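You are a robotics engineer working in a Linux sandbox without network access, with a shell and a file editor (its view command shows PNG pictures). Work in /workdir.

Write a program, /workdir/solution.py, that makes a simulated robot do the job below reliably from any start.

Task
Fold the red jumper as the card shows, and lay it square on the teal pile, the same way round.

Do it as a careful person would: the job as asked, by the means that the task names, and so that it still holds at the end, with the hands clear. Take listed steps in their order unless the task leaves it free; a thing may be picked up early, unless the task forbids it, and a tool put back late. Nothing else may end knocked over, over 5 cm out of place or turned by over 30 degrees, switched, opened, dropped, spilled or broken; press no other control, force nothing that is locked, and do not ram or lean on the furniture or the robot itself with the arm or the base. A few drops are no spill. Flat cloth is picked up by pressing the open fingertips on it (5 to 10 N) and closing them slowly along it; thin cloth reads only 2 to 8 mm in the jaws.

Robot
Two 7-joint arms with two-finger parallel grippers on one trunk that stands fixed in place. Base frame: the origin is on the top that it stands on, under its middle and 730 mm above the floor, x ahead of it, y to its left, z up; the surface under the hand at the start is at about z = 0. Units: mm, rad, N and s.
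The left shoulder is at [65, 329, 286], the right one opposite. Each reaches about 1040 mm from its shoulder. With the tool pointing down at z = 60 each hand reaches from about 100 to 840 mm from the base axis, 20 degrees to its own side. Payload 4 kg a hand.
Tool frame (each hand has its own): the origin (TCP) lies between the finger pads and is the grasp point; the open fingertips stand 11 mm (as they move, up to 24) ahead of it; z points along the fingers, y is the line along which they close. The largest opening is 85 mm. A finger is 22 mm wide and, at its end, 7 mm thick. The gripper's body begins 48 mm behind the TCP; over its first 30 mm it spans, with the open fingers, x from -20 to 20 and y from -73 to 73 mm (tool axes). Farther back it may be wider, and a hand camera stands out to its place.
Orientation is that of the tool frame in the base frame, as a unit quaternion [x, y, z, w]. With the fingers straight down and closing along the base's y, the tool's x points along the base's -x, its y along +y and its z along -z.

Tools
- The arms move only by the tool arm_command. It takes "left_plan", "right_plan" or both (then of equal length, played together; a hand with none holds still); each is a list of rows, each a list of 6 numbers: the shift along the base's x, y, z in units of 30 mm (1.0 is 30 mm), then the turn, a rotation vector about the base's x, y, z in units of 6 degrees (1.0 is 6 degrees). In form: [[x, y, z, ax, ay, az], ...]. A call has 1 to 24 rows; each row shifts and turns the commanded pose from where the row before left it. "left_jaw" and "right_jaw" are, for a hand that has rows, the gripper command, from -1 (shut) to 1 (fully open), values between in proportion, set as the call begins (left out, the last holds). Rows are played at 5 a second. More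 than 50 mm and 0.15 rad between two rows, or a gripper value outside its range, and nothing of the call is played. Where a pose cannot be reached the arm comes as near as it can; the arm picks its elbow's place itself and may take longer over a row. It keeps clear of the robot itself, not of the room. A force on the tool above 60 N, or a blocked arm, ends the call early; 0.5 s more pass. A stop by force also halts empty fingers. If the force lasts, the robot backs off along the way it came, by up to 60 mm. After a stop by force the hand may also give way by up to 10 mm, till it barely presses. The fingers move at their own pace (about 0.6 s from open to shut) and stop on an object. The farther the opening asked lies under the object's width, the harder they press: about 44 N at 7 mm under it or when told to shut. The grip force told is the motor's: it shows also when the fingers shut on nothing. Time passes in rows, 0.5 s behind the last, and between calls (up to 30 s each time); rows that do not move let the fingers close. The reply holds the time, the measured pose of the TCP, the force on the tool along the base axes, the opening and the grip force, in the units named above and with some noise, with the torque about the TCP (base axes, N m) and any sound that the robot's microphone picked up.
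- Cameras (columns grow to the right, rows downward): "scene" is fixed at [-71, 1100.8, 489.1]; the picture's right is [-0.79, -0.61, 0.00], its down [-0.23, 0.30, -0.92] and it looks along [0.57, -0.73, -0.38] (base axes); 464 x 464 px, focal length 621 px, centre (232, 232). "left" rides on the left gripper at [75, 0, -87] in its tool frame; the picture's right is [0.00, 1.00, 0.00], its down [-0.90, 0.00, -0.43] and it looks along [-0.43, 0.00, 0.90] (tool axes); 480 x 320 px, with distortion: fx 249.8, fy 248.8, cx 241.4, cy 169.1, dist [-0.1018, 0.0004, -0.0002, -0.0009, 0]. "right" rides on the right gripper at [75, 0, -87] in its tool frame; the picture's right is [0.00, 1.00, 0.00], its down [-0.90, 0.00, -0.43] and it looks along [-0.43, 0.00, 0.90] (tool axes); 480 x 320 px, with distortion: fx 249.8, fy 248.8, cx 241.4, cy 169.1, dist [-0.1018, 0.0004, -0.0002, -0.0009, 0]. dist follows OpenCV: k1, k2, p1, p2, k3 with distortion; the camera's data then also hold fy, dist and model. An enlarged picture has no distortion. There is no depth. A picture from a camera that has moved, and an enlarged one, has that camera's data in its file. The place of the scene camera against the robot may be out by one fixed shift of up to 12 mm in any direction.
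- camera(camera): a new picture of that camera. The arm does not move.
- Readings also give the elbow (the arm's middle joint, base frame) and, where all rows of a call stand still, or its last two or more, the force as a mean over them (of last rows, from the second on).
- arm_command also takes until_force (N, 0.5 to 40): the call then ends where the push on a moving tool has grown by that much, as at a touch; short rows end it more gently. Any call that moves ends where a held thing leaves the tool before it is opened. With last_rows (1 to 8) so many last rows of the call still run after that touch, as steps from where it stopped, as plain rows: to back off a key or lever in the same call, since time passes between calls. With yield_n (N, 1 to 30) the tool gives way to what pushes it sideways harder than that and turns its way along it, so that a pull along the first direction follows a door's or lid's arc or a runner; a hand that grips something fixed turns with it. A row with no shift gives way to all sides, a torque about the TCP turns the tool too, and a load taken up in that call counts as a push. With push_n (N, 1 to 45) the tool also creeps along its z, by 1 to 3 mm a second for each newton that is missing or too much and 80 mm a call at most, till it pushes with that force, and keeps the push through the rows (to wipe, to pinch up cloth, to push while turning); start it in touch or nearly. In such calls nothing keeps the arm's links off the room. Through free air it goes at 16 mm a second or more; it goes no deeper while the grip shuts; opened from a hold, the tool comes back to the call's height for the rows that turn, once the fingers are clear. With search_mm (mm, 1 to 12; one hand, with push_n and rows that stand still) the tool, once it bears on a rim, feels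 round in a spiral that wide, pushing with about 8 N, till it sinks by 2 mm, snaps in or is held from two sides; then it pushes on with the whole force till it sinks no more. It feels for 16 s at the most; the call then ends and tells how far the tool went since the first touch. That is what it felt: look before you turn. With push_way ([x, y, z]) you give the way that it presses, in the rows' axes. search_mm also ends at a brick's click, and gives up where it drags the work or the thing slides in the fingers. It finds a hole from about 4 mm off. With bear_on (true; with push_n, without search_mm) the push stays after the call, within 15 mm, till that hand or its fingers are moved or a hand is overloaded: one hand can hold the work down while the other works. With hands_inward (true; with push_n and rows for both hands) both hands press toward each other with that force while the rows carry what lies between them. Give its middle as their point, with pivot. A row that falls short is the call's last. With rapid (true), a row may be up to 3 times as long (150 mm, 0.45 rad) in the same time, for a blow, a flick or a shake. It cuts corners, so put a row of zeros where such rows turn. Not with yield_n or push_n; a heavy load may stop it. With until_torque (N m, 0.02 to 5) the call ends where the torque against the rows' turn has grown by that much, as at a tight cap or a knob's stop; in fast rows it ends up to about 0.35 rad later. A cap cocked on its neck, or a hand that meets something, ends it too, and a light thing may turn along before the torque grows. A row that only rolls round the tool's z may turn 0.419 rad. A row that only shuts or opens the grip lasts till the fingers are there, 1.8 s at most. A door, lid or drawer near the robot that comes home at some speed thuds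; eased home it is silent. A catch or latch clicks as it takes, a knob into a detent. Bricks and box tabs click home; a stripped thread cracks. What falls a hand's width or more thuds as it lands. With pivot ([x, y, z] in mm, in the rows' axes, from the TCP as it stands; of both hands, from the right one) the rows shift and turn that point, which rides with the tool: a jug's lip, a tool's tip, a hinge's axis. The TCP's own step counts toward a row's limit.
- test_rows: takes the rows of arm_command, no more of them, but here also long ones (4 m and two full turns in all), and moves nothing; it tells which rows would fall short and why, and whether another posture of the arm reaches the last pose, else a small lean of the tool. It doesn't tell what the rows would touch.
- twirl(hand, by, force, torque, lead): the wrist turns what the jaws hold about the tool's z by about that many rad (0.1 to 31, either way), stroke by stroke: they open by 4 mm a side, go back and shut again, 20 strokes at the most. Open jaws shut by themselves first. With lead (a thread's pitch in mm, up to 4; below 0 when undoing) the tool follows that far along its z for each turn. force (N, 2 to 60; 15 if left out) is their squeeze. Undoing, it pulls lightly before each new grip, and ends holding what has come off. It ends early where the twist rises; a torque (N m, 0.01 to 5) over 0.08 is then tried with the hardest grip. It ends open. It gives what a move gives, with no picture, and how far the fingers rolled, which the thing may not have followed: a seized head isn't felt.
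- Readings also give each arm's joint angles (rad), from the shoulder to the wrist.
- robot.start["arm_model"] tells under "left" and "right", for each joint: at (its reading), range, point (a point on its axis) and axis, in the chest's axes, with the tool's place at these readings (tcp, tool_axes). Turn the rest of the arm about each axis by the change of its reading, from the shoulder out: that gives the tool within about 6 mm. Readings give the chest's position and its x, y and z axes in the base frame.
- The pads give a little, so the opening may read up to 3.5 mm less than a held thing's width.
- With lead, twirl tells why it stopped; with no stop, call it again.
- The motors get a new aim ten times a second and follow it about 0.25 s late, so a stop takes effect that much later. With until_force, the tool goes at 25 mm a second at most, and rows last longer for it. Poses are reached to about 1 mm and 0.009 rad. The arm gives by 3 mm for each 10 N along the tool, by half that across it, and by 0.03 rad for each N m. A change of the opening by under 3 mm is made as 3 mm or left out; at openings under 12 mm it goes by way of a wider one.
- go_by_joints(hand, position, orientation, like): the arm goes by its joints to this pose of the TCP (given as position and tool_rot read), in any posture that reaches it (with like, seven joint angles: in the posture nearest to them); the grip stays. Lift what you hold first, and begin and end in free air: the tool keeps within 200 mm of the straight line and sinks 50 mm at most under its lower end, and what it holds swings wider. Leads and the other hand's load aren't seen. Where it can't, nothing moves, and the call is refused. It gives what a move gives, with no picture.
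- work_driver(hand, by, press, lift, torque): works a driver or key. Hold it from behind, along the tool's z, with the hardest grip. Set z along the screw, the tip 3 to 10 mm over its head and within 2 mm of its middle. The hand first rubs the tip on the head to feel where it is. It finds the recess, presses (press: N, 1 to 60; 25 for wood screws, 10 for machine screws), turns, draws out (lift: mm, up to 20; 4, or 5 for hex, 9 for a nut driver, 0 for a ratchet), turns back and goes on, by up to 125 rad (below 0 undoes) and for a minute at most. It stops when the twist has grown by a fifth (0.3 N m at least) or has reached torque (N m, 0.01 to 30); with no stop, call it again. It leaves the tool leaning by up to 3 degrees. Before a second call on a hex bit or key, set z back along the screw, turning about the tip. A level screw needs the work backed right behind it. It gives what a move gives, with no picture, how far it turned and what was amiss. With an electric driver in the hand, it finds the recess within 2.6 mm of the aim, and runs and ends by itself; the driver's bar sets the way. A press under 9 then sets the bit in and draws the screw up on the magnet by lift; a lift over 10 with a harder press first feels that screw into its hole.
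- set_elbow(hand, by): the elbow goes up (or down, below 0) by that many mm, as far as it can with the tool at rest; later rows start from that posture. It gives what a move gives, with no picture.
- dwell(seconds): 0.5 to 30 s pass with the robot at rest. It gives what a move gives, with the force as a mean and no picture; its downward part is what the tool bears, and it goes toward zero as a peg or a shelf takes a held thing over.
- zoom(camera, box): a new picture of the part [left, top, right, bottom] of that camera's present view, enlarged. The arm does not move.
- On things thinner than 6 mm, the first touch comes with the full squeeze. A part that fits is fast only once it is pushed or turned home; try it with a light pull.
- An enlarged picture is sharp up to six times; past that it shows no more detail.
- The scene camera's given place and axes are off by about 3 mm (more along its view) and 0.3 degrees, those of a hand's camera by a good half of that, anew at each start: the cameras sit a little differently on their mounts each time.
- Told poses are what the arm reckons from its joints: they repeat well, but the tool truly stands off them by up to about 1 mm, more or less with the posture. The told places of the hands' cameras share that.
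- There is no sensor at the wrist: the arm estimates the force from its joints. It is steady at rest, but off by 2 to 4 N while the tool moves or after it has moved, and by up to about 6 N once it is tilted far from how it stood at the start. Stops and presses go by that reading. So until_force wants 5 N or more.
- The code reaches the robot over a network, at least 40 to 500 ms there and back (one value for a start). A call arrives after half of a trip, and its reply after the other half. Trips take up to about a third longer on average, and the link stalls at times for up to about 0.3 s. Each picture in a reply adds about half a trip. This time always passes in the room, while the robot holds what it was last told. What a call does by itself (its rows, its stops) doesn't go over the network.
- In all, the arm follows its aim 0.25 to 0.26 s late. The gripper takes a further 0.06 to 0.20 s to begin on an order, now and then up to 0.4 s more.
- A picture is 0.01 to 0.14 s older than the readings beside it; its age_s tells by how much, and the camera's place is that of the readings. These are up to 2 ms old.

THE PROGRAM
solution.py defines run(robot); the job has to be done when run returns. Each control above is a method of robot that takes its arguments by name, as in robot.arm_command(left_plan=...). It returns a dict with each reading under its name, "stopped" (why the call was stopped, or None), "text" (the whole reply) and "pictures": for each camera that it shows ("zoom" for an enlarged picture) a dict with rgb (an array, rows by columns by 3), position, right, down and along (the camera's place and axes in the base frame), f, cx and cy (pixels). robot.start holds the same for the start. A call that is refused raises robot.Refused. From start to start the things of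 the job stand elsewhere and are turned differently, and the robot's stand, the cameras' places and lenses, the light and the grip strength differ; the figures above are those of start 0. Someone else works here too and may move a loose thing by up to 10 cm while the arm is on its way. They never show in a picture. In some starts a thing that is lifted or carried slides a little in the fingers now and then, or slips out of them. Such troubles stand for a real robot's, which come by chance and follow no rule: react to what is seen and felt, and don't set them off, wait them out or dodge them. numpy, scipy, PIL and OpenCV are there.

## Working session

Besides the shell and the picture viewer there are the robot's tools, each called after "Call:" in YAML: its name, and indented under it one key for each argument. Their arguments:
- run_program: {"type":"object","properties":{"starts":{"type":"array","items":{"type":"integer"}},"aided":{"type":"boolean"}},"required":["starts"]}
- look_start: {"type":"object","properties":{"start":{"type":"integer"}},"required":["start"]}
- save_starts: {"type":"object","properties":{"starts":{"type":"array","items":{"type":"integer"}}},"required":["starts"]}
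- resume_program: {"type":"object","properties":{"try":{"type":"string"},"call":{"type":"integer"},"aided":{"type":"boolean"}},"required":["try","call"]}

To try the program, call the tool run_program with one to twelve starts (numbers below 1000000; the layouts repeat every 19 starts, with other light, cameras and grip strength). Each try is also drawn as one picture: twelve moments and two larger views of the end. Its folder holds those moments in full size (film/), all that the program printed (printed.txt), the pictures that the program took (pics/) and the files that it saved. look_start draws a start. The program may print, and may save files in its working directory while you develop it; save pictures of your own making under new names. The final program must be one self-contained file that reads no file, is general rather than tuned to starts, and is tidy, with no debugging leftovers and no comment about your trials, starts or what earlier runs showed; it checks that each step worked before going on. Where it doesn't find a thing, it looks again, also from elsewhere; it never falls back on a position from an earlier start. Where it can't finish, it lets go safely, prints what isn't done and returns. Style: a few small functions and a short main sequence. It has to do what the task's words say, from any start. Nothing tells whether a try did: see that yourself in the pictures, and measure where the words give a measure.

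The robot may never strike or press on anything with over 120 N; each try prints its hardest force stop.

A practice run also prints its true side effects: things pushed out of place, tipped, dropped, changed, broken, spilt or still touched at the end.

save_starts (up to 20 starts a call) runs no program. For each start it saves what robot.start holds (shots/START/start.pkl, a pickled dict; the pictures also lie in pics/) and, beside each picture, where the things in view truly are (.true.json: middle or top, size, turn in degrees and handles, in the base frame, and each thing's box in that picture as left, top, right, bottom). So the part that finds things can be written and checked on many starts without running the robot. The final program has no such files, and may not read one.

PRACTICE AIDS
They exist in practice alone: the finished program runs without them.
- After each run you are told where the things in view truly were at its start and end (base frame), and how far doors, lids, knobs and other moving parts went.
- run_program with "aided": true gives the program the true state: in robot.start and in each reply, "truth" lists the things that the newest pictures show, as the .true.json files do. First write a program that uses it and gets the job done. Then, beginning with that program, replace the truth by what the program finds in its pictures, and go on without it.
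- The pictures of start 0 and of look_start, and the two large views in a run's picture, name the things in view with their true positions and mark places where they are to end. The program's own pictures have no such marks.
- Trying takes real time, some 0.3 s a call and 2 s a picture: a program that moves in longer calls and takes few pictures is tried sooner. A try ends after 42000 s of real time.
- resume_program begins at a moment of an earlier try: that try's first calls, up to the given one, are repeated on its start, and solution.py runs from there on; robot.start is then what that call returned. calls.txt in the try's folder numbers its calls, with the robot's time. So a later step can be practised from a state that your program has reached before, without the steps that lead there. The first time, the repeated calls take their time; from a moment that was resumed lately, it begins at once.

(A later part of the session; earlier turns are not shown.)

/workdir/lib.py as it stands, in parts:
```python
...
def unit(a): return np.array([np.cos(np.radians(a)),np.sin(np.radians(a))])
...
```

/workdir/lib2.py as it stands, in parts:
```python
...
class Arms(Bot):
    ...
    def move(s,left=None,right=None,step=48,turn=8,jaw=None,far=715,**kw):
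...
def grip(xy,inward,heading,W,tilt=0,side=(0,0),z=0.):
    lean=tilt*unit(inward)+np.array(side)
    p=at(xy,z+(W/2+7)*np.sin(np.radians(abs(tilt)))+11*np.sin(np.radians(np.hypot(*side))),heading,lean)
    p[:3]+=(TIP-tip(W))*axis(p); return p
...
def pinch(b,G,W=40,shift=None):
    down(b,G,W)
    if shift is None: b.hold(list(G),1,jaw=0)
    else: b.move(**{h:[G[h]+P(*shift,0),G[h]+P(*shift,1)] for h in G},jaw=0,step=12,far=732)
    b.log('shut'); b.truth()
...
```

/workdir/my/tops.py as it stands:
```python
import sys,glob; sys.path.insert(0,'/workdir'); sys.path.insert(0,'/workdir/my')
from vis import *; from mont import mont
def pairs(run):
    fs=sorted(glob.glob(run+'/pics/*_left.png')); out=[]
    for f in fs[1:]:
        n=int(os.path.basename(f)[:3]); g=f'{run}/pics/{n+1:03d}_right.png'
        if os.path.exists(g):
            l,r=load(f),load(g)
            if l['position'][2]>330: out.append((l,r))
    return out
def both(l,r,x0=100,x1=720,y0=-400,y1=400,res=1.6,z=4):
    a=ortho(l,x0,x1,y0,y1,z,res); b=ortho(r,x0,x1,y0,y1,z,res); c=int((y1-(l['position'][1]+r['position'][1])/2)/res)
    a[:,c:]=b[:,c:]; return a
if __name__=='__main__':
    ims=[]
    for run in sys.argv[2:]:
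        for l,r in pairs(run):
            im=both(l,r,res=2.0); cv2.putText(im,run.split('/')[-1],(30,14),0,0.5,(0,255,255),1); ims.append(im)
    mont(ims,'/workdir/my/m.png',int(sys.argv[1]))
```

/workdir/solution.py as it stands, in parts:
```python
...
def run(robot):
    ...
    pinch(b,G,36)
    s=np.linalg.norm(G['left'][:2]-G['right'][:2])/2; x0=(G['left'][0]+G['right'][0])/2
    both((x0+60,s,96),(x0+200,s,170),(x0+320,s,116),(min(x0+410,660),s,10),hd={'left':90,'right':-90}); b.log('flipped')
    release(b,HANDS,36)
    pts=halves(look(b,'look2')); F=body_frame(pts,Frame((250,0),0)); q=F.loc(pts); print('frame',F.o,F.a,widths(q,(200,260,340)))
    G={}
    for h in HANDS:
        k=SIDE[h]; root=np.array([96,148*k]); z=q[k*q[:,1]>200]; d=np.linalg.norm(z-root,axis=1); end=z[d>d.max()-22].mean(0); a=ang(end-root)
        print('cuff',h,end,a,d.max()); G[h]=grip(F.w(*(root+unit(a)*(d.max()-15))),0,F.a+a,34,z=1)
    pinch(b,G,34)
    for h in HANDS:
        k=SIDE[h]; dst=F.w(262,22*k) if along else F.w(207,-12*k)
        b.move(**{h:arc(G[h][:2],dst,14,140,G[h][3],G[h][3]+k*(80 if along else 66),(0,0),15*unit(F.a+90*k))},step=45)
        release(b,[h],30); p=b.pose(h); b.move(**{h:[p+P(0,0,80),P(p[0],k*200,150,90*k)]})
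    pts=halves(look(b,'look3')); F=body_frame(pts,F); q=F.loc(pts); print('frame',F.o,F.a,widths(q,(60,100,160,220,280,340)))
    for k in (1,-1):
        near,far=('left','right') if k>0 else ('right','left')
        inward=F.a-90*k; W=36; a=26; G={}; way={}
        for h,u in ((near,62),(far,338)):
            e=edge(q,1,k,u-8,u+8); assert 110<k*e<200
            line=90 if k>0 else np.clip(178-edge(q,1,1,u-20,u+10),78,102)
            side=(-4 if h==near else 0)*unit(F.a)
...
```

```bash
cd /workdir && cat lib2.py && cat my/dry.py
```

```text
"""Poses are those of the shut fingertips: x, y, z, heading, lean x, lean y."""
from lib import *
import lib
TIP=24.; HAND=334.
def axis(p):
    n=np.radians(np.hypot(p[4],p[5])); s=np.sinc(n/np.pi)*np.pi/180
    return np.array([p[4]*s,p[5]*s,-np.cos(n)])
def wrist(p): return p[:3]-HAND*axis(p)
def shoulder(h): return np.array([60,330*SIDE[h],286.])
def at(xy,z,heading,lean=(0,0)): return P(xy[0],xy[1],z,heading,*lean)
class Arms(Bot):
    wall=745.
    def pose(s,h):
        p=Bot.pose(s,h); p[:3]+=TIP*axis(p); return p
    def ease(s,h,p,far=715):
        p=p.copy(); out=unit(azimuth(h,p))
        for _ in range(160):
            w=wrist(p); d=np.linalg.norm(w-shoulder(h))
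            if d>far: p[4:]+=0.5*out
            elif d<262: p[4:]-=0.5*out
            elif w[2]>545 and w[0]>s.wall-250-70: p[4]+=0.5
            else: break
        return p
    def rows(s,goals,step,turn,far):
        ways={h:np.vstack([s.pose(h),g]) for h,g in goals.items()}
        n=len(next(iter(ways.values()))); t=np.linspace(0,n-1,(n-1)*24+1)
        dense={}
        for h,w in ways.items():
            d=np.array([np.interp(t,range(n),c) for c in w.T]).T
            d[1:]=[s.ease(h,p,far) for p in d[1:]]
            d[:,:3]-=TIP*np.array([axis(p) for p in d]); dense[h]=d
            assert np.isfinite(d).all() and d[1:,0].max()<s.wall-62,'bad pose'
        cost=np.max([np.maximum(np.linalg.norm(np.diff(d[:,:3],axis=0),axis=1)/step,np.linalg.norm(np.diff(d[:,3:],axis=0),axis=1)/turn) for d in dense.values()],axis=0)
        c=np.r_[0,np.cumsum(cost+1e-6)]; knots=c[::24]
        ticks=np.r_[0,np.concatenate([np.linspace(a,b,int(np.ceil(b-a))+1)[1:] for a,b in zip(knots,knots[1:])])]
        return {h:np.array([np.interp(ticks,c,x) for x in d.T]).T for h,d in dense.items()}
    def move(s,left=None,right=None,step=48,turn=8,jaw=None,far=715,**kw):
        goals={h:np.array(w,float).reshape(-1,6) for h,w in (('left',left),('right',right)) if w is not None}
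        pts=s.rows(goals,step,turn,far); N=len(next(iter(pts.values())))-1; parts=-(-N//24); size=-(-N//parts)
        for i in range(0,N,size):
            a={}
            for h,p in pts.items():
                p=p[i:i+size+1]; R=[rot_of(x) for x in p]
                a[h+'_plan']=[[*map(float,(v[:3]-u[:3])/30),*map(float,(B*A.inv()).as_rotvec(degrees=True)/6)] for u,v,A,B in zip(p,p[1:],R,R[1:])]
                j=jaw.get(h) if isinstance(jaw,dict) else jaw
                if j is not None: a[h+'_jaw']=float(j)/42.5-1
            s.s=s.r.arm_command(**a,**kw)
            short=[f'{k}: {v}' for k,v in s.s.items() if 'out of reach' in k]
            miss=max(np.linalg.norm(s.pos(h)-p[min(i+size,N),:3]) for h,p in pts.items())
            if s.s['stopped'] or short or miss>15:
                print('   TROUBLE',s.s['stopped'],short,'miss',round(miss)); s.log('trouble'); s.logq()
                if miss>15: print(s.s['text']); raise RuntimeError('move failed')
        return s.s
    def joints(s,h,p):
        p=p.copy(); w=wrist(p)-shoulder(h); k=SIDE[h]; az=np.arctan2(w[1],w[0]); d=np.linalg.norm(w)
        j2=np.pi/2-np.arcsin(w[2]/d)-np.arccos((421**2+d*d-314**2)/(2*421*d)); j4=np.arccos((d*d-421**2-314**2)/(2*421*314))
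        like=[-k*az,j2,0,j4,0,np.pi-j2-j4,k*(az-np.radians(p[3]))]
        s.s=s.r.go_by_joints(hand=h,position=[float(x) for x in p[:3]-TIP*axis(p)],orientation=[float(x) for x in rot_of(p).as_quat()],like=[float(x) for x in like])
    def tidy(s):
        for h in HANDS:
            q=s.s[h+'_joint angles']
            if abs(q[2])>0.45:
                s.joints(h,s.pose(h)); print('    tidy',h,q,'->',s.s[h+'_joint angles'])
def halves(pics,yc=0,z=6):
    """red silhouette, each half of the table from the camera above it"""
    m=np.where(GY>yc,warp(pics[0],redness(pics[0]),z),warp(pics[1],redness(pics[1]),z))>0.17
    m=cv2.morphologyEx(m.astype(np.uint8),cv2.MORPH_CLOSE,np.ones((3,3),np.uint8))
    n,lab,st,_=cv2.connectedComponentsWithStats(m); m=lab==1+np.argmax(st[1:,4])
    return np.c_[GX[m],GY[m]]
def grip(xy,inward,heading,W,tilt=0,side=(0,0),z=0.):
    lean=tilt*unit(inward)+np.array(side)
    p=at(xy,z+(W/2+7)*np.sin(np.radians(abs(tilt)))+11*np.sin(np.radians(np.hypot(*side))),heading,lean)
    p[:3]+=(TIP-tip(W))*axis(p); return p
def arc(src,dst,z1,rise,h0,h1,lean0,lean1,n=6):
    out=[]
    for f in np.linspace(0,1,n+1)[1:]:
        c=(1-np.cos(np.pi*f))/2
        out.append(at(src+(dst-src)*c,z1*c+rise*np.sin(np.pi*f),h0+(h1-h0)*f,np.array(lean0)*(1-c)+np.array(lean1)*c))
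    return out
def body_frame(pts,F):
    for _ in range(2):
        q=F.loc(pts); a,c=edge(q,0,1,-95,-35),edge(q,0,1,35,95); u=(a+c)/2
        low=(edge(q,1,1,u-30,u-8)+edge(q,1,-1,u-30,u-8))/2; high=(edge(q,1,1,u-120,u-90)+edge(q,1,-1,u-120,u-90))/2
        turn=0.5*np.degrees(np.arctan2(a-c,130))+0.5*np.degrees(np.arctan2(low-high,86))
        hem=F.w(u,low); F=Frame(hem-355*unit(F.a+turn),F.a+turn)
    return F
def look(b,tag,yc=0,x=390):
    W={}
    for h in HANDS:
        p=b.pose(h); k=SIDE[h]; up=p.copy(); up[2]=max(p[2],100)
        W[h]=[up,P(np.clip(p[0],300,420),yc+k*max(k*(p[1]-yc),130),max(p[2],170),90*k),P(x,yc+130*k,380,90*k,0,6*k)]
    b.move(**W,jaw=40); b.log(tag); b.tidy()
    pics=[b.pic('left'), b.pic('right')]; b.truth(); return pics
def down(b,G,W):
    b.move(**{h:[P(G[h][0],G[h][1],min(b.pose(h)[2],150),*G[h][3:]),G[h]+P(0,0,50)] for h in G},jaw=W)
    b.move(**G,step=25,far=732); b.log('down')
def pinch(b,G,W=40,shift=None):
    down(b,G,W)
    if shift is None: b.hold(list(G),1,jaw=0)
    else: b.move(**{h:[G[h]+P(*shift,0),G[h]+P(*shift,1)] for h in G},jaw=0,step=12,far=732)
    b.log('shut'); b.truth()
def release(b,hands,W=30):
    b.hold(hands,1,jaw=W); b.log('open')
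def widths(q,us): return ' '.join(f'{u}:{edge(q,1,1,u-8,u+8):.0f}/{edge(q,1,-1,u-8,u+8):.0f}' for u in us)+f' ends {q[:,0].min():.0f} {q[:,0].max():.0f}'
"""dry run of solution.py against a fake robot with made-up silhouettes"""
import sys; sys.path.insert(0,'/workdir')
import numpy as np, pickle, lib, lib2
from scipy.spatial.transform import Rotation as Rot
class Fake:
    def __init__(s):
        s.start=pickle.load(open('/workdir/shots/17/start.pkl','rb')); s.start['truth']=[dict(name='red jumper',centre=[502.,233,24],own_corners=[[504,330,5],[601,158,3]],neck=[0,0,0])]; s.st=dict(s.start); s.n=0
    def out(s): s.st['stopped']=None; return dict(s.st)
    def fix(s,h,hd=None):
        p=np.array(s.st[h+'_position']); R=Rot.from_quat(s.st[h+'_tool_rot']); w=p-310*R.apply([0,0,1]); d=np.linalg.norm(w-lib2.shoulder(h))
        x=R.apply([1,0,0]); j=lib.SIDE[h]*np.radians(lib.wrap(lib.azimuth(h,w)-lib.ang(x))); s.st[h+'_joint angles']=[0,0,0,0,0,0,j]
        if d>733 or d<250 or abs(j)>2.8: print('KIN',h,p.round(),round(d),round(j,2))
        return w
    def go_by_joints(s,hand,position,orientation,like): s.st[hand+'_position']=position; s.st[hand+'_tool_rot']=orientation; s.fix(hand); return s.out()
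    def arm_command(s,**a):
        n=len(a.get('left_plan',a.get('right_plan'))); assert n<=24; s.n+=n
        for i in range(n):
            for h in lib.HANDS:
                if h+'_plan' in a:
                    r=np.array(a[h+'_plan'][i]); assert np.linalg.norm(r[:3])*30<=50 and np.radians(np.linalg.norm(r[3:])*6)<=0.15,r
                    s.st[h+'_position']=s.st[h+'_position']+r[:3]*30; s.st[h+'_tool_rot']=(Rot.from_rotvec(r[3:]*6,degrees=True)*Rot.from_quat(s.st[h+'_tool_rot'])).as_quat()
            w=[s.fix(h) for h in lib.HANDS]
            if np.linalg.norm(w[0]-w[1])<150: print('WRISTS',np.round(w))
        return s.out()
    def camera(s,camera): return s.start
import solution as S
def box(x0,x1,w): g=np.mgrid[x0:x1:2,-w:w+1:2].reshape(2,-1).T; return g.astype(float)
sl=lambda k:np.vstack([box(340+t*115-20,340+t*115+20,20)+[0,k*(148+150*t)] for t in np.linspace(0,1,9)])
shapes=iter([box(175,380,128),np.vstack([box(250,605,140),sl(1),sl(-1)]),box(250,605,145),box(250,605,145),box(250,605,87),box(250,437,87)])
S.halves=lambda *a,**k:next(shapes); S.START=17+19*int(sys.argv[1])
Fake.zoom=lambda s,camera,box:{'pictures':{'zoom':0}}
f=Fake(); S.run(f); print('rows',f.n)
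```

```bash
cd /workdir && cat lib.py && cat vis.py && cat my/stage.py && ls runs | tail -40
```

```text
import os, time, pickle, numpy as np, cv2
from scipy.spatial.transform import Rotation as Rot
HANDS=('left','right')
SIDE={'left':1,'right':-1}
START=int(os.getcwd().split('start')[-1].split('_')[0]) if 'start' in os.getcwd() else -1
def P(x,y,z,heading=0.,lx=0.,ly=0.):
    return np.array([x,y,z,heading,lx,ly],float)
def unit(a): return np.array([np.cos(np.radians(a)),np.sin(np.radians(a))])
def ang(v): return np.degrees(np.arctan2(v[1],v[0]))
def wrap(a,period=360): return (a+period/2)%period-period/2
def rot_of(p):
    return Rot.from_rotvec([p[5],-p[4],0],degrees=True)*Rot.from_euler('z',p[3],degrees=True)*Rot.from_quat([1,0,0,0])
def azimuth(h,p): return ang([p[0]-60,p[1]-330*SIDE[h]])
def tip(w):
    """how far the fingertips stand ahead of the TCP at opening w"""
    return np.interp(w,[0,20,40,60,75,85],[24,23.6,21.9,18.4,14.5,11])
class Bot:
    def __init__(s, robot):
        s.r = robot; s.s = robot.start; s.t0 = time.time(); s.n=0
        if 'left_position' not in s.s: s.s = robot.dwell(seconds=0.5)
    def pos(s, h): return np.array(s.s[h + '_position'], float)
    def width(s,h): return s.s[h+'_width']
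    def pose(s,h):
        R=Rot.from_quat(s.s[h + '_tool_rot']); z=R.apply([0,0,1]); p=s.pos(h)
        n=np.hypot(z[0],z[1]); lean=z[:2]/max(n,1e-9)*np.degrees(np.arctan2(n,-z[2]))
        x=(Rot.from_rotvec([lean[1],-lean[0],0],degrees=True).inv()*R).apply([1,0,0])
        guess=azimuth(h,p)-SIDE[h]*np.degrees(s.s[h+'_joint angles'][6])
        return np.array([*p,guess+wrap(ang(x)-guess),*lean])
    def move(s, left=None, right=None, step=45, turn=8, jaw=None, **kw):
        ways = {h: np.vstack([s.pose(h),np.array(w,float).reshape(-1,6)]) for h, w in (('left', left), ('right', right)) if w is not None}
        n=np.max([np.maximum(np.linalg.norm(np.diff(w[:,:3],axis=0),axis=1)/step,np.linalg.norm(np.diff(w[:,3:],axis=0),axis=1)/turn) for w in ways.values()],axis=0)
        n=np.maximum(1,np.ceil(n-1e-6)).astype(int)
        rows={}
        for h,w in ways.items():
            pts=np.vstack([w[:1]]+[np.linspace(a,b,k+1)[1:] for a,b,k in zip(w,w[1:],n)])
            Rs=[rot_of(p) for p in pts]
            rows[h]=[[*map(float,(b[:3]-a[:3])/30),*map(float,(B*A.inv()).as_rotvec(degrees=True)/6)] for a,b,A,B in zip(pts,pts[1:],Rs,Rs[1:])]
        N = int(sum(n)); parts = -(-N // 24); size = -(-N // parts)
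        for i in range(0, N, size):
            a = {h + '_plan': rows[h][i:i + size] for h in rows}
            if jaw is not None:
                for h in rows:
                    j = jaw.get(h) if isinstance(jaw, dict) else jaw
                    if j is not None: a[h + '_jaw'] = float(j) / 42.5 - 1
            s.s = s.r.arm_command(**a, **kw)
            if s.s['stopped']:
                print('   stopped:', s.s['stopped']); break
        return s.s
    def hold(s, hands, n=1, jaw=None, **kw):
        a = {}
        for h in hands:
            a[h + '_plan'] = [[0.] * 6] * n
            if jaw is not None: a[h + '_jaw'] = float(jaw) / 42.5 - 1
        s.s = s.r.arm_command(**a, **kw)
        if s.s['stopped']: print('   stopped:', s.s['stopped'])
        return s.s
    def joints(s, h, p):
        az=np.radians(azimuth(h,p)); k=SIDE[h]
        like=[-k*az,0.2,0,1.7,0,1.3,k*(az-np.radians(p[3]))]
        s.s = s.r.go_by_joints(hand=h, position=[float(x) for x in p[:3]], orientation=[float(x) for x in rot_of(p).as_quat()], like=[float(x) for x in like])
    def log(s, tag=''):
        r = s.s
        print(f"[{tag}] t={r['time_s']} real={time.time()-s.t0:.0f}", *[f"{h[0]}:{s.pose(h).round(0).astype(int).tolist()} F{r[h+'_wrist_force']} w{r[h+'_width']}" for h in HANDS], flush=True)
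    def logq(s):
        for h in HANDS: print('    ', h, s.s[h + '_joint angles'], s.s[h + '_elbow'])
    def truth(s,quiet=False):
        for t in s.s.get('truth', []):
            if t['name'] == 'red jumper':
                if not quiet: print('    truth', *[f"{k}={np.array(t[k]).astype(int).tolist()}" for k in ('centre', 'own_corners', 'neck', 'top_z') if k in t],t.get('lies_open'))
                return t
    def pic(s, cam):
        r = s.r.camera(camera=cam)
        if 'truth' in r: s.s['truth'] = r['truth']
        return r['pictures'][cam]
    def zoom(s, cam, box):
        return s.r.zoom(camera=cam, box=[int(x) for x in box])['pictures']['zoom']

from vis import project, rays, ground
import builtins
_log=open('log.txt','a') if START>=0 else None
def print(*a,**k):
    builtins.print(*a,file=_log,flush=True)
RES=2.0; X0,X1,Y0,Y1=40,780,-640,860
GX,GY=np.meshgrid(np.arange(X0,X1,RES),np.arange(Y0,Y1,RES),indexing='ij')
def redness(p):
    rgb=cv2.GaussianBlur(p['rgb'].astype(np.float32),(0,0),0.7)
    rgb=rgb/np.median(rgb[:190].reshape(-1,3),axis=0)*150
    return (rgb[...,0]-rgb[...,1])/(rgb.sum(-1)+25)
def warp(p,im,z=4,fill=0):
    uv=project(p,np.dstack([GX,GY,GX*0+z])).astype(np.float32)
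    return cv2.remap(im,uv[...,0],uv[...,1],cv2.INTER_LINEAR,borderValue=fill)
def red_map(pics,z=4):
    m=np.any([warp(p,redness(p),z)>0.17 for p in pics],axis=0).astype(np.uint8)
    m=cv2.morphologyEx(m,cv2.MORPH_CLOSE,np.ones((5,5),np.uint8))
    n,lab,st,_=cv2.connectedComponentsWithStats(m)
    return lab==1+np.argmax(st[1:,4])
def red_points(pics,z=4):
    m=red_map(pics,z); return np.c_[GX[m],GY[m]]

class Frame:
    def __init__(s,o,a): s.o=np.array(o,float); s.a=a; s.R=np.array([unit(a),unit(a+90)])
    def w(s,u,v): return s.o+np.array([u,v])@s.R
    def loc(s,p): return (np.asarray(p)[...,:2]-s.o)@s.R.T
def hull_points(pics,z=4):
    m=np.min([warp(p,redness(p),z,1.0) for p in pics],axis=0)>0.17
    seen=np.any([warp(p,redness(p),z,0)>0.17 for p in pics],axis=0)
    m=cv2.morphologyEx((m&seen).astype(np.uint8),cv2.MORPH_CLOSE,np.ones((3,3),np.uint8))
    n,lab,st,_=cv2.connectedComponentsWithStats(m); m=lab==1+np.argmax(st[1:,4])
    return np.c_[GX[m],GY[m]]
def edge(q,axis,sign,lo,hi):
    """median outer limit of points along axis, over the band lo..hi of the other axis"""
    o=q[:,1-axis]; r=[(sign*q[(o>=a)&(o<a+4),axis]).max() for a in np.arange(min(lo,hi),max(lo,hi),4) if ((o>=a)&(o<a+4)).any()]
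    return sign*(np.median(r)+0.7) if r else np.nan
def tips(xy,z,heading,lean=(0,0),W=0):
    """TCP pose that puts the middle between the fingertips at xy, z"""
    p=P(xy[0],xy[1],z,heading,*lean); p[:3]-=tip(W)*rot_of(p).apply([0,0,1]); return p
def pinch_pose(xy,inward,heading,W,tilt=0,side=(0,0),z=0.):
    lean=tilt*unit(inward)+np.array(side)
    return tips(xy,z+(W/2+7)*np.sin(np.radians(abs(tilt)))+11*np.sin(np.radians(np.hypot(*side))),heading,lean,W)
import json, glob, os, numpy as np, cv2
def load(f):
    j=json.load(open(f[:-4]+'.json')); p={k:(np.array(v) if isinstance(v,list) else v) for k,v in j.items()}
    p['rgb']=cv2.imread(f)[...,::-1].copy(); return p
def project(p, X):
    d=np.asarray(X,float)-p['position']; z=np.maximum(d@p['along'],1e-3)
    x=d@p['right']/z; y=d@p['down']/z
    if 'dist' in p:
        k1,k2,p1,p2,k3=p['dist']; r=np.minimum(x*x+y*y,2.5); g=1+r*(k1+r*(k2+r*k3))
        x,y=x*g+2*p1*x*y+p2*(r+2*x*x), y*g+p1*(r+2*y*y)+2*p2*x*y
    return np.stack([p['cx']+p['f']*x,p['cy']+p.get('fy',p['f'])*y],-1)
def rays(p, uv):
    K=np.array([[p['f'],0,p['cx']],[0,p.get('fy',p['f']),p['cy']],[0,0,1]])
    n=cv2.undistortPoints(np.asarray(uv,float).reshape(-1,1,2),K,np.array(p.get('dist',np.zeros(5)),float)).reshape(-1,2)
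    return n[:,:1]*p['right']+n[:,1:]*p['down']+p['along']
def ground(p,uv,z=0):
    d=rays(p,uv); return p['position']+d*((z-p['position'][2])/d[:,2:])
def ortho(p, x0=50,x1=750,y0=-550,y1=450, z=3, res=1.0, grid=True):
    xs=np.arange(x1,x0,-res); ys=np.arange(y1,y0,-res)
    X=np.stack(np.broadcast_arrays(xs[:,None],ys[None,:],float(z)),-1)
    uv=project(p,X).astype(np.float32)
    im=cv2.remap(p['rgb'],uv[...,0],uv[...,1],cv2.INTER_CUBIC)[...,::-1].copy()
    if grid:
        for x in range(int(np.ceil(x0/100))*100,int(x1),100):
            for y in range(int(np.ceil(y0/100))*100,int(y1),100):
                c=(int((y1-y)/res),int((x1-x)/res)); cv2.drawMarker(im,c,(255,255,0),cv2.MARKER_CROSS,7,1)
            cv2.putText(im,str(x),(2,int((x1-x)/res)+4),0,0.4,(255,255,0),1)
        for y in range(int(np.ceil(y0/100))*100,int(y1),100): cv2.putText(im,str(y),(int((y1-y)/res)-12,im.shape[0]-4),0,0.4,(255,255,0),1)
    return im
"""stage.py cols prefix tag[:n]... : top views of all runs with the prefix"""
import sys,glob,re; sys.path.insert(0,'/workdir'); sys.path.insert(0,'/workdir/my')
from tops import *
def runs(prefix): return sorted(glob.glob(f'/workdir/runs/{prefix}*'),key=lambda r:(r.split('/')[-1][:3],int(r.split('start')[-1])))
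def tags(run): return [m for m in re.findall(r'^\[(\w+)\]',open(run+'/log.txt').read(),re.M) if m.startswith(('look','side','hemmed'))]
def pairs(run):
    fs=sorted(glob.glob(run+'/pics/*.png')); out=[]
    for f,g in zip(fs[3:],fs[4:]):
        if f.endswith('left.png') and g.endswith('right.png'):
            l,r=load(f),load(g)
            if l['position'][2]>330 and r['position'][2]>330: out.append((l,r))
    return out
if __name__=='__main__':
    ims=[]; box=eval(os.environ.get('BOX','(140,600,-250,250)')); res=float(os.environ.get('RES',1.5)); only=os.environ.get('ONLY','').split()
    for run in runs(sys.argv[2]):
        if only and run.split('start')[-1] not in only: continue
        ps=pairs(run); tg=tags(run); v=[l for l in open(run+'/log.txt') if l.startswith('variant')]
        for want in sys.argv[3:]:
            name,_,n=want.partition(':'); idx=[i for i,t in enumerate(tg) if t==name]
            if len(idx)<=int(n or 0) or idx[int(n or 0)]>=len(ps): continue
            im=both(*ps[idx[int(n or 0)]],*box,res=res); im=(255*(im/255.)**0.7).astype(np.uint8)
            cv2.putText(im,run.split('start')[-1]+' '+(v[0][8:-1] if v else ''),(30,14),0,0.45,(255,0,0),1); ims.append(im)
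    mont(ims,'/workdir/my/m.png',int(sys.argv[1]))
007_start111
007_start16
007_start35
007_start54
007_start73
007_start92
008_start112
008_start131
008_start150
008_start17
008_start36
008_start55
008_start74
008_start93
009_start112
009_start131
009_start150
009_start169
009_start17
009_start188
009_start207
009_start226
009_start36
009_start55
009_start74
009_start93
010_start226
011_start74
012_start112
012_start131
012_start150
012_start169
012_start17
012_start188
012_start207
012_start226
012_start36
012_start55
012_start74
012_start93
```

```bash
cd /workdir && python3 - <<'E'
s=open('solution.py').read()
s=s.replace("G[h]=grip(F.w(*(root+unit(a)*(d.max()-15))),0,F.a+a,34,z=1)\n    pinch(b,G,34)","G[h]=grip(F.w(*(root+unit(a)*(d.max()-15))),0,F.a+a-180*k,34,z=1)\n    b.move(**{h:P(400,280*SIDE[h],170,0) for h in HANDS})\n    pinch(b,G,34)")
s=s.replace("P(p[0],k*200,150,90*k)]})","P(430,k*270,150,30*k)]})")
open('solution.py','w').write(s)
E
for v in 0 1 2 4 8 11; do echo V $v; python3 my/dry.py $v 2>&1 | grep -E "KIN|WRISTS|rows|Error|error|assert" | head -12; done
```

```text
V 0
rows 436
V 1
rows 469
V 2
rows 464
V 4
rows 473
V 8
rows 467
V 11
rows 466
```

Call:
run_program:
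  starts: [17,36,55,74,93,112,131,150,169,188,207,226]
  aided: true

```text
start 17: the program crashed; ended at 112 s after 46 calls; force stops 0; side effects: none; picture: runs/013_start17/film.png
truly, at the start (base frame, mm): red jumper middle [502.0, 233.0, 24.0], its own corners (two of the hem, then the upper outer ends) [[504.0, 330.0, 5.0], [601.0, 158.0, 3.0], [532.0, 193.0, 9.0], [449.0, 221.0, 3.0]], the middle of its top edge [565.0, 265.0, 1.0], 20% lying open; folding card middle [610.0, 620.0, 133.0], turned -90.0 degrees; folded teal jumper middle [329.0, 684.0, 38.0], turned -115.0 degrees; folded teal jumper middle [333.0, 688.0, 13.0], turned -118.0 degrees
truly, at the end (base frame, mm): red jumper middle [504.0, 0.0, 9.0], its own corners (two of the hem, then the upper outer ends) [[556.0, 32.0, 26.0], [583.0, -55.0, 24.0], [404.0, -33.0, 5.0], [392.0, 106.0, 11.0]], the middle of its top edge [332.0, -17.0, 2.0], 55% lying open
Traceback (most recent call last):
  File "solution.py", line 44, in run
    e=edge(q,1,k,u-8,u+8); assert 110<k*e<200
                                  ^^^^^^^^^^^
AssertionError

start 36: the program crashed; ended at 102 s after 36 calls; force stops 0; side effects: none; picture: runs/013_start36/film.png
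truly, at the start (base frame, mm): red jumper middle [502.0, 233.0, 24.0], its own corners (two of the hem, then the upper outer ends) [[504.0, 330.0, 5.0], [601.0, 158.0, 3.0], [532.0, 193.0, 9.0], [449.0, 221.0, 3.0]], the middle of its top edge [565.0, 265.0, 1.0], 20% lying open; folding card middle [610.0, 620.0, 133.0], turned -90.0 degrees; folded teal jumper middle [329.0, 684.0, 38.0], turned -115.0 degrees; folded teal jumper middle [333.0, 688.0, 13.0], turned -118.0 degrees
truly, at the end (base frame, mm): red jumper middle [549.0, 0.0, 10.0], its own corners (two of the hem, then the upper outer ends) [[511.0, -28.0, 21.0], [543.0, 1.0, 29.0], [460.0, -91.0, 14.0], [453.0, 103.0, 24.0]], the middle of its top edge [419.0, 5.0, 2.0], 45% lying open
Traceback (most recent call last):
  File "solution.py", line 44, in run
    e=edge(q,1,k,u-8,u+8); assert 110<k*e<200
                                  ^^^^^^^^^^^
AssertionError

start 55: the program crashed; ended at 100 s after 35 calls; force stops 0; side effects: none; picture: runs/013_start55/film.png
truly, at the start (base frame, mm): red jumper middle [502.0, 233.0, 24.0], its own corners (two of the hem, then the upper outer ends) [[504.0, 330.0, 5.0], [601.0, 158.0, 3.0], [532.0, 193.0, 9.0], [449.0, 221.0, 3.0]], the middle of its top edge [565.0, 265.0, 1.0], 20% lying open; folding card middle [610.0, 620.0, 133.0], turned -90.0 degrees; folded teal jumper middle [329.0, 684.0, 38.0], turned -115.0 degrees; folded teal jumper middle [333.0, 688.0, 13.0], turned -118.0 degrees
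truly, at the end (base frame, mm): red jumper middle [599.0, 20.0, 16.0], its own corners (two of the hem, then the upper outer ends) [[590.0, -23.0, 27.0], [568.0, 72.0, 37.0], [541.0, -25.0, 22.0], [626.0, 137.0, 35.0]], the middle of its top edge [648.0, 3.0, 5.0], 28% lying open
Traceback (most recent call last):
  File "solution.py", line 44, in run
    e=edge(q,1,k,u-8,u+8); assert 110<k*e<200
                                  ^^^^^^^^^^^
AssertionError

start 74: the program crashed; ended at 84 s after 33 calls; force stops 0; side effects: none; picture: runs/013_start74/film.png
truly, at the start (base frame, mm): red jumper middle [502.0, 233.0, 24.0], its own corners (two of the hem, then the upper outer ends) [[504.0, 331.0, 5.0], [601.0, 158.0, 3.0], [532.0, 194.0, 9.0], [449.0, 221.0, 3.0]], the middle of its top edge [564.0, 265.0, 1.0], 20% lying open; folding card middle [609.0, 620.0, 133.0], turned -90.0 degrees; folded teal jumper middle [328.0, 685.0, 38.0], turned -115.0 degrees; folded teal jumper middle [332.0, 688.0, 13.0], turned -118.0 degrees
truly, at the end (base frame, mm): red jumper middle [481.0, -5.0, 10.0], its own corners (two of the hem, then the upper outer ends) [[476.0, -4.0, 21.0], [484.0, 1.0, 41.0], [359.0, -94.0, 10.0], [365.0, 111.0, 17.0]], the middle of its top edge [338.0, -11.0, 2.0], 54% lying open
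Traceback (most recent call last):
  File "solution.py", line 44, in run
    e=edge(q,1,k,u-8,u+8); assert 110<k*e<200
                                  ^^^^^^^^^^^
AssertionError

start 93: the program crashed; ended at 105 s after 36 calls; force stops 0; side effects: none; picture: runs/013_start93/film.png
truly, at the start (base frame, mm): red jumper middle [502.0, 233.0, 24.0], its own corners (two of the hem, then the upper outer ends) [[504.0, 331.0, 5.0], [601.0, 158.0, 3.0], [532.0, 194.0, 9.0], [449.0, 221.0, 3.0]], the middle of its top edge [564.0, 265.0, 1.0], 20% lying open; folding card middle [609.0, 620.0, 133.0], turned -90.0 degrees; folded teal jumper middle [328.0, 685.0, 38.0], turned -115.0 degrees; folded teal jumper middle [332.0, 688.0, 13.0], turned -118.0 degrees
truly, at the end (base frame, mm): red jumper middle [585.0, -2.0, 15.0], its own corners (two of the hem, then the upper outer ends) [[504.0, -28.0, 3.0], [520.0, 12.0, 11.0], [613.0, -132.0, 20.0], [609.0, 99.0, 20.0]], the middle of its top edge [655.0, 11.0, 17.0], 27% lying open
Traceback (most recent call last):
  File "solution.py", line 44, in run
    e=edge(q,1,k,u-8,u+8); assert 110<k*e<200
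                                  ^^^^^^^^^^^
AssertionError

start 112: the program crashed; ended at 98 s after 33 calls; force stops 0; side effects: none; picture: runs/013_start112/film.png
truly, at the start (base frame, mm): red jumper middle [502.0, 233.0, 24.0], its own corners (two of the hem, then the upper outer ends) [[504.0, 330.0, 5.0], [601.0, 158.0, 3.0], [532.0, 193.0, 9.0], [449.0, 221.0, 3.0]], the middle of its top edge [565.0, 265.0, 1.0], 20% lying open; folding card middle [610.0, 620.0, 133.0], turned -90.0 degrees
truly, at the end (base frame, mm): red jumper middle [588.0, -11.0, 14.0], its own corners (two of the hem, then the upper outer ends) [[637.0, 14.0, 8.0], [622.0, 14.0, 15.0], [564.0, -98.0, 9.0], [505.0, 73.0, 15.0]], the middle of its top edge [616.0, -28.0, 5.0], 33% lying open
Traceback (most recent call last):
  File "solution.py", line 44, in run
    e=edge(q,1,k,u-8,u+8); assert 110<k*e<200
                                  ^^^^^^^^^^^
AssertionError

start 131: the program crashed; ended at 119 s after 46 calls; force stops 0; side effects: none; picture: runs/013_start131/film.png
truly, at the start (base frame, mm): red jumper middle [502.0, 233.0, 24.0], its own corners (two of the hem, then the upper outer ends) [[504.0, 331.0, 5.0], [601.0, 158.0, 3.0], [532.0, 194.0, 9.0], [449.0, 221.0, 3.0]], the middle of its top edge [564.0, 265.0, 1.0], 20% lying open; folding card middle [609.0, 620.0, 133.0], turned -90.0 degrees; folded teal jumper middle [328.0, 685.0, 38.0], turned -115.0 degrees; folded teal jumper middle [332.0, 688.0, 13.0], turned -118.0 degrees
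truly, at the end (base frame, mm): red jumper middle [476.0, -14.0, 10.0], its own corners (two of the hem, then the upper outer ends) [[476.0, -16.0, 15.0], [506.0, -2.0, 39.0], [372.0, -69.0, 7.0], [346.0, 76.0, 22.0]], the middle of its top edge [337.0, -33.0, 2.0], 51% lying open
Traceback (most recent call last):
  File "solution.py", line 44, in run
    e=edge(q,1,k,u-8,u+8); assert 110<k*e<200
                                  ^^^^^^^^^^^
AssertionError

start 150: the program crashed; ended at 98 s after 36 calls; force stops 0; side effects: none; picture: runs/013_start150/film.png
truly, at the start (base frame, mm): red jumper middle [502.0, 233.0, 24.0], its own corners (two of the hem, then the upper outer ends) [[504.0, 331.0, 5.0], [601.0, 158.0, 3.0], [532.0, 194.0, 9.0], [449.0, 221.0, 3.0]], the middle of its top edge [564.0, 265.0, 1.0], 20% lying open; folding card middle [609.0, 620.0, 133.0], turned -90.0 degrees; folded teal jumper middle [328.0, 685.0, 38.0], turned -115.0 degrees
truly, at the end (base frame, mm): red jumper middle [605.0, 11.0, 15.0], its own corners (two of the hem, then the upper outer ends) [[567.0, 35.0, 28.0], [589.0, -30.0, 24.0], [616.0, -128.0, 21.0], [610.0, 127.0, 27.0]], the middle of its top edge [655.0, 16.0, 17.0], 27% lying open
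Traceback (most recent call last):
  File "solution.py", line 44, in run
    e=edge(q,1,k,u-8,u+8); assert 110<k*e<200
                                  ^^^^^^^^^^^
AssertionError

start 169: the program crashed; ended at 97 s after 33 calls; force stops 0; side effects: none; picture: runs/013_start169/film.png
truly, at the start (base frame, mm): red jumper middle [502.0, 233.0, 24.0], its own corners (two of the hem, then the upper outer ends) [[504.0, 331.0, 5.0], [601.0, 158.0, 3.0], [532.0, 194.0, 9.0], [449.0, 221.0, 3.0]], the middle of its top edge [564.0, 265.0, 1.0], 20% lying open; folding card middle [609.0, 620.0, 133.0], turned -90.0 degrees; folded teal jumper middle [328.0, 685.0, 38.0], turned -115.0 degrees; folded teal jumper middle [332.0, 688.0, 13.0], turned -118.0 degrees
truly, at the end (base frame, mm): red jumper middle [591.0, 3.0, 15.0], its own corners (two of the hem, then the upper outer ends) [[560.0, -3.0, 20.0], [553.0, 68.0, 16.0], [533.0, -76.0, 12.0], [624.0, 118.0, 26.0]], the middle of its top edge [638.0, -18.0, 7.0], 29% lying open
Traceback (most recent call last):
  File "solution.py", line 44, in run
    e=edge(q,1,k,u-8,u+8); assert 110<k*e<200
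                                  ^^^^^^^^^^^
AssertionError

start 188: the program crashed; ended at 100 s after 34 calls; force stops 0; side effects: none; picture: runs/013_start188/film.png
truly, at the start (base frame, mm): red jumper middle [502.0, 233.0, 24.0], its own corners (two of the hem, then the upper outer ends) [[504.0, 330.0, 5.0], [601.0, 158.0, 3.0], [532.0, 193.0, 9.0], [449.0, 221.0, 3.0]], the middle of its top edge [565.0, 265.0, 1.0], 20% lying open; folding card middle [610.0, 620.0, 133.0], turned -90.0 degrees; folded teal jumper middle [329.0, 684.0, 38.0], turned -115.0 degrees; folded teal jumper middle [333.0, 688.0, 13.0], turned -118.0 degrees
truly, at the end (base frame, mm): red jumper middle [507.0, -2.0, 9.0], its own corners (two of the hem, then the upper outer ends) [[532.0, 30.0, 28.0], [604.0, -48.0, 15.0], [401.0, -50.0, 6.0], [396.0, 118.0, 33.0]], the middle of its top edge [342.0, -17.0, 2.0], 52% lying open
Traceback (most recent call last):
  File "solution.py", line 44, in run
    e=edge(q,1,k,u-8,u+8); assert 110<k*e<200
                                  ^^^^^^^^^^^
AssertionError

start 207: the program crashed; ended at 110 s after 36 calls; force stops 0; side effects: none; picture: runs/013_start207/film.png
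truly, at the start (base frame, mm): red jumper middle [502.0, 233.0, 24.0], its own corners (two of the hem, then the upper outer ends) [[504.0, 331.0, 5.0], [601.0, 158.0, 3.0], [532.0, 194.0, 9.0], [449.0, 221.0, 3.0]], the middle of its top edge [564.0, 265.0, 1.0], 20% lying open; folding card middle [609.0, 620.0, 133.0], turned -90.0 degrees; folded teal jumper middle [328.0, 685.0, 38.0], turned -115.0 degrees; folded teal jumper middle [332.0, 688.0, 13.0], turned -118.0 degrees
truly, at the end (base frame, mm): red jumper middle [586.0, -14.0, 14.0], its own corners (two of the hem, then the upper outer ends) [[509.0, -42.0, 5.0], [526.0, -21.0, 15.0], [621.0, -127.0, 24.0], [501.0, 71.0, 11.0]], the middle of its top edge [629.0, -5.0, 14.0], 31% lying open
Traceback (most recent call last):
  File "solution.py", line 44, in run
    e=edge(q,1,k,u-8,u+8); assert 110<k*e<200
                                  ^^^^^^^^^^^
AssertionError

start 226: the program crashed; ended at 45 s after 13 calls; force stops 0; side effects: none; picture: runs/013_start226/film.png
truly, at the start (base frame, mm): red jumper middle [502.0, 233.0, 24.0], its own corners (two of the hem, then the upper outer ends) [[504.0, 331.0, 5.0], [601.0, 158.0, 3.0], [532.0, 194.0, 9.0], [449.0, 221.0, 3.0]], the middle of its top edge [564.0, 265.0, 1.0], 20% lying open; folding card middle [609.0, 620.0, 133.0], turned -90.0 degrees; folded teal jumper middle [328.0, 685.0, 38.0], turned -115.0 degrees; folded teal jumper middle [332.0, 688.0, 13.0], turned -118.0 degrees
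truly, at the end (base frame, mm): red jumper middle [358.0, -10.0, 8.0], its own corners (two of the hem, then the upper outer ends) [[441.0, 269.0, 12.0], [429.0, -288.0, 20.0], [329.0, -147.0, 22.0], [298.0, 138.0, 1.0]], the middle of its top edge [251.0, -20.0, 9.0], 48% lying open
Traceback (most recent call last):
  File "solution.py", line 24, in run
    pinch(b,G,36)
    ~~~~~^^^^^^^^
  File "/workdir/lib2.py", line 98, in pinch
    down(b,G,W)
    ~~~~^^^^^^^
  File "/workdir/lib2.py", line 95, in down
    b.move(**{h:[P(G[h][0],G[h][1],min(b.pose(h)[2],150),*G[h][3:]),G[h]+P(0,0,50)] for h in G},jaw=W)
    ~~~~~~^^^^^^^^^^^^^^^^^^^^^^^^^^^^^^^^^^^^^^^^^^^^^^^^^^^^^^^^^^^^^^^^^^^^^^^^^^^^^^^^^^^^^^^^^^^^
  File "/workdir/lib2.py", line 52, in move
    if miss>15: print(s.s['text']); raise RuntimeError('move failed')
                                    ^^^^^^^^^^^^^^^^^^^^^^^^^^^^^^^^^
RuntimeError: move failed
```

```bash
cd /workdir && cat runs/013_start17/log.txt && tail -30 runs/013_start226/log.txt && BOX="(100,740,-420,420)" RES=2.2 python3 my/stage.py 4 013 look1
```

```text
    truth centre=[502, 233, 24] own_corners=[[504, 330, 5], [601, 158, 3], [532, 193, 9], [449, 221, 3]] neck=[565, 265, 1] top_z=88 0.2
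variant tw 0 grasp 0 along 1 lean 35
[down] t=22.4 real=29 l:[505, 318, 4, 89, 0, 0] F[-0.2, -0.4, 7.7] w30.0 r:[593, 165, 4, -37, 0, 0] F[0.0, -1.1, 3.3] w30.0
[shut] t=23.7 real=72 l:[505, 317, 4, 89, 0, 0] F[-2.5, 0.3, 10.7] w3.2 r:[593, 165, 5, -37, 0, 0] F[-1.3, -0.9, 5.5] w4.4
    truth centre=[504, 233, 23] own_corners=[[509, 334, 5], [601, 161, 9], [532, 193, 9], [449, 221, 3]] neck=[565, 264, 2] top_z=87 0.19
[up] t=27.8 real=174 l:[328, 334, 326, 90, 0, 0] F[0.0, -1.5, -0.9] w3.2 r:[328, -336, 325, -90, 0, 0] F[0.6, 2.1, -1.1] w4.0
     left [0.342, -0.117, 0.312, 1.826, 0.04, 1.428, -1.606] [17.2, 351.2, 703.8]
     right [0.532, -0.127, 0.49, 1.829, 0.056, 1.433, -1.621] [19.0, -360.8, 704.0]
[laid] t=31.4 real=264 l:[456, 285, 16, 90, 0, 0] F[-0.4, -1.1, 1.2] w3.2 r:[456, -284, 16, -90, 0, 0] F[-0.3, 0.0, -0.9] w4.0
     left [0.281, 0.637, 0.243, 2.018, -0.295, 0.524, -1.403] [303.1, 265.1, 623.1]
     right [0.384, 0.649, 0.379, 2.026, -0.443, 0.543, -1.262] [299.9, -240.0, 620.1]
[open] t=32.8 real=288 l:[455, 285, 16, 90, 0, 0] F[-0.3, -1.0, 1.1] w40.4 r:[456, -285, 16, -90, 0, 0] F[-0.3, 0.6, -1.1] w40.0
[look1] t=35.5 real=304 l:[340, 130, 380, 90, 0, 6] F[-0.4, -0.7, -0.9] w40.4 r:[340, -130, 380, -90, 0, -6] F[-2.4, 0.1, 0.3] w40.0
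    truth centre=[338, -6, 9] own_corners=[[457, 302, 8], [458, -293, 5], [282, -163, 3], [268, 143, 1]] neck=[296, -12, 2] top_z=45 0.54
hem {'left': array([204., 118.]), 'right': array([ 212., -124.])}
[down] t=40.1 real=313 l:[214, 102, 2, 90, 0, 6] F[-0.6, 0.5, 4.8] w36.4 r:[222, -108, 2, -90, 0, -6] F[-1.2, -1.1, 5.1] w36.4
[shut] t=41.8 real=342 l:[215, 102, 3, 90, 0, 6] F[0.6, -0.7, 6.8] w3.2 r:[223, -107, 3, -90, 0, -6] F[0.1, -0.8, 6.6] w2.8
    truth centre=[337, -6, 9] own_corners=[[457, 302, 8], [458, -293, 5], [281, -163, 2], [267, 143, 1]] neck=[296, -14, 2] top_z=45 0.54
[flipped] t=45.3 real=399 l:[627, 106, 7, 90, 0, 0] F[-0.4, -0.2, -0.1] w3.2 r:[628, -106, 7, -90, 0, 0] F[-0.5, 2.3, 0.9] w2.8
[open] t=46.6 real=416 l:[627, 106, 8, 90, 0, 0] F[-0.5, -0.1, -0.2] w36.0 r:[628, -106, 8, -90, 0, 0] F[-0.5, 1.8, 0.1] w36.0
[look2] t=50.5 real=432 l:[390, 130, 380, 90, 0, 6] F[-0.8, 0.2, 0.2] w40.0 r:[391, -130, 380, -90, 0, -6] F[-0.7, 0.3, -1.0] w40.0
    truth centre=[463, -7, 6] own_corners=[[470, 320, 8], [462, -314, 5], [342, -158, 2], [341, 133, 4]] neck=[324, -14, 2] top_z=45 0.84
frame [304.80821464 -11.93767679] 1.6216316093613017 200:147/-147 260:136/-140 340:121/-118 ends 10 357
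cuff left [176.682421   316.40536399] 64.40108195266075 199.2963703755162
cuff right [ 148.88586537 -291.92811072] -69.82432588230019 165.7131719423859
[down] t=60.8 real=447 l:[472, 306, 1, -114, 0, 0] F[-0.5, 1.1, 4.0] w34.4 r:[463, -297, 2, 112, 0, 0] F[-0.6, 0.0, 8.4] w34.4
[shut] t=62.1 real=475 l:[473, 306, 3, -114, 1, 0] F[0.2, -0.3, 5.6] w4.4 r:[464, -296, 4, 112, 1, 0] F[0.8, 0.0, 9.4] w5.6
    truth centre=[463, -7, 6] own_corners=[[477, 316, 11], [464, -317, 7], [342, -158, 2], [341, 133, 4]] neck=[324, -14, 2] top_z=42 0.83
[open] t=66.7 real=607 l:[564, 18, 11, -34, 0, 14] F[-1.1, -0.5, 1.3] w30.4 r:[464, -296, 4, 112, 0, 0] F[0.7, 0.0, 9.5] w5.6
[open] t=74.2 real=804 l:[429, 270, 149, 30, 0, 0] F[-1.0, -1.0, 0.1] w30.4 r:[566, -26, 11, 31, 0, -15] F[0.5, 1.0, 6.2] w30.4
[look3] t=81.7 real=842 l:[389, 130, 380, 90, 0, 6] F[0.2, -0.6, -0.6] w40.4 r:[390, -130, 381, -90, 0, -6] F[-0.9, 0.9, -0.2] w40.4
    tidy right [1.237, 0.257, 0.855, 1.328, -0.096, 1.677, -1.977] -> [0.625, 0.211, 0.01, 1.311, 0.084, 1.669, -2.18]
    truth centre=[504, 0, 9] own_corners=[[555, 32, 26], [581, -54, 24], [404, -33, 5], [398, 121, 6]] neck=[331, -16, 2] top_z=38 0.56
frame [303.96769911 -12.08351103] 3.004073234537917 60:111/-78 100:130/-76 160:127/-112 220:143/-139 280:130/-135 340:119/-118 ends 19 358
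[down] t=94.9 real=860 l:[360, 94, 2, 3, -4, -6] F[-1.3, 1.1, 0.9] w36.4 r:[636, 116, 1, 3, 3, -4] F[0.1, -0.9, 3.7] w36.4
[shut] t=96.3 real=887 l:[362, 76, 4, 3, -4, -6] F[-0.8, 2.3, 4.6] w3.6 r:[637, 99, 2, 3, 2, -5] F[0.7, 0.7, 2.3] w2.4
    truth centre=[504, 0, 9] own_corners=[[556, 32, 26], [583, -54, 24], [404, -33, 5], [392, 95, 6]] neck=[332, -15, 2] top_z=38 0.53
[folded] t=98.3 real=925 l:[361, 76, 17, 3, -5, 19] F[-0.4, 0.3, 0.0] w3.6 r:[637, 91, 12, 3, -1, 20] F[-1.7, 0.4, 1.9] w2.4
[open] t=99.6 real=943 l:[361, 76, 17, 3, -5, 19] F[-0.5, 0.3, -0.1] w29.6 r:[637, 90, 12, 3, -1, 20] F[-1.8, 0.4, 1.3] w30.4
[side] t=108.7 real=963 l:[390, 129, 380, 90, 0, 6] F[-0.5, 0.4, 0.0] w40.4 r:[390, -130, 380, -90, 0, -6] F[0.5, 0.4, -1.6] w40.4
    tidy left [1.148, 0.239, 0.728, 1.328, -0.068, 1.672, -2.011] -> [0.661, 0.218, 0.063, 1.302, 0.07, 1.679, -2.166]
    truth centre=[504, 0, 9] own_corners=[[556, 32, 26], [583, -55, 24], [404, -33, 5], [392, 106, 11]] neck=[332, -17, 2] top_z=38 0.55
edges 40:89/-70 62:103/-79 100:118/-75 160:127/-110 220:141/-137 280:130/-134 340:117/-118 ends 19 358
[open] t=39.0 real=422 l:[456, 286, 15, 90, 0, 0] F[-1.1, 0.3, -0.6] w40.0 r:[455, -284, 16, -90, 0, -1] F[0.1, -1.1, 0.2] w40.4
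[look1] t=42.0 real=441 l:[340, 129, 380, 90, 0, 6] F[0.1, 0.6, -0.3] w40.0 r:[340, -130, 380, -90, 0, -6] F[0.0, -1.4, -1.3] w40.4
    truth centre=[358, -10, 8] own_corners=[[441, 269, 12], [429, -288, 20], [329, -147, 22], [298, 138, 1]] neck=[251, -20, 9] top_z=31 0.48
hem {'left': array([252.,  88.]), 'right': array([232., -90.])}
   TROUBLE None ['left hand out of reach, approached as far as the arm can: row 6 (row 6: the arm would meet the other arm; short by 42.0 mm and 0.0 rad)'] miss 138
[trouble] t=45.1 real=444 l:[275, 82, 188, 90, 0, 6] F[0.5, 0.2, 0.5] w36.0 r:[243, -74, 150, -90, 0, -6] F[-0.6, -1.8, 0.3] w36.4
     left [0.777, 0.234, -0.171, 1.936, 0.117, 1.063, -2.583] [133.0, 266.2, 695.0]
     right [0.97, 0.267, -0.045, 2.035, 0.086, 0.935, -2.644] [126.8, -241.0, 692.1]
time_s: 45.1
left_position: [274.6, 79.9, 211.5]
left_tool_rot: [0.704, 0.708, 0.038, -0.037]
left_wrist_force: [0.5, 0.2, 0.5]
left_ft_torque: [0.14, -0.11, 0.05]
left_width: 36.0
left_grasp_force: 0.0
left_joint angles: [0.777, 0.234, -0.171, 1.936, 0.117, 1.063, -2.583]
left_elbow: [133.0, 266.2, 695.0]
left hand out of reach, approached as far as the arm can: row 6 (row 6: the arm would meet the other arm; short by 42.0 mm and 0.0 rad)
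right_position: [243.0, -71.8, 174.3]
right_tool_rot: [-0.705, 0.707, -0.039, -0.039]
right_wrist_force: [-0.6, -1.8, 0.3]
right_ft_torque: [0.35, -0.11, 0.03]
right_width: 36.4
right_grasp_force: 0.0
right_joint angles: [0.97, 0.267, -0.045, 2.035, 0.086, 0.935, -2.644]
right_elbow: [126.8, -241.0, 692.1]
left joints allow a turn about the tool's z of: [6.283, -0.524]
right joints allow a turn about the tool's z of: [0.524, -5.76]
chest position: [-0.1, 0.0, 285.8]
chest axes: [[1.0, 0.0, 0.0], [0.0, 1.0, 0.0], [0.0, 0.0, 1.0]]
```

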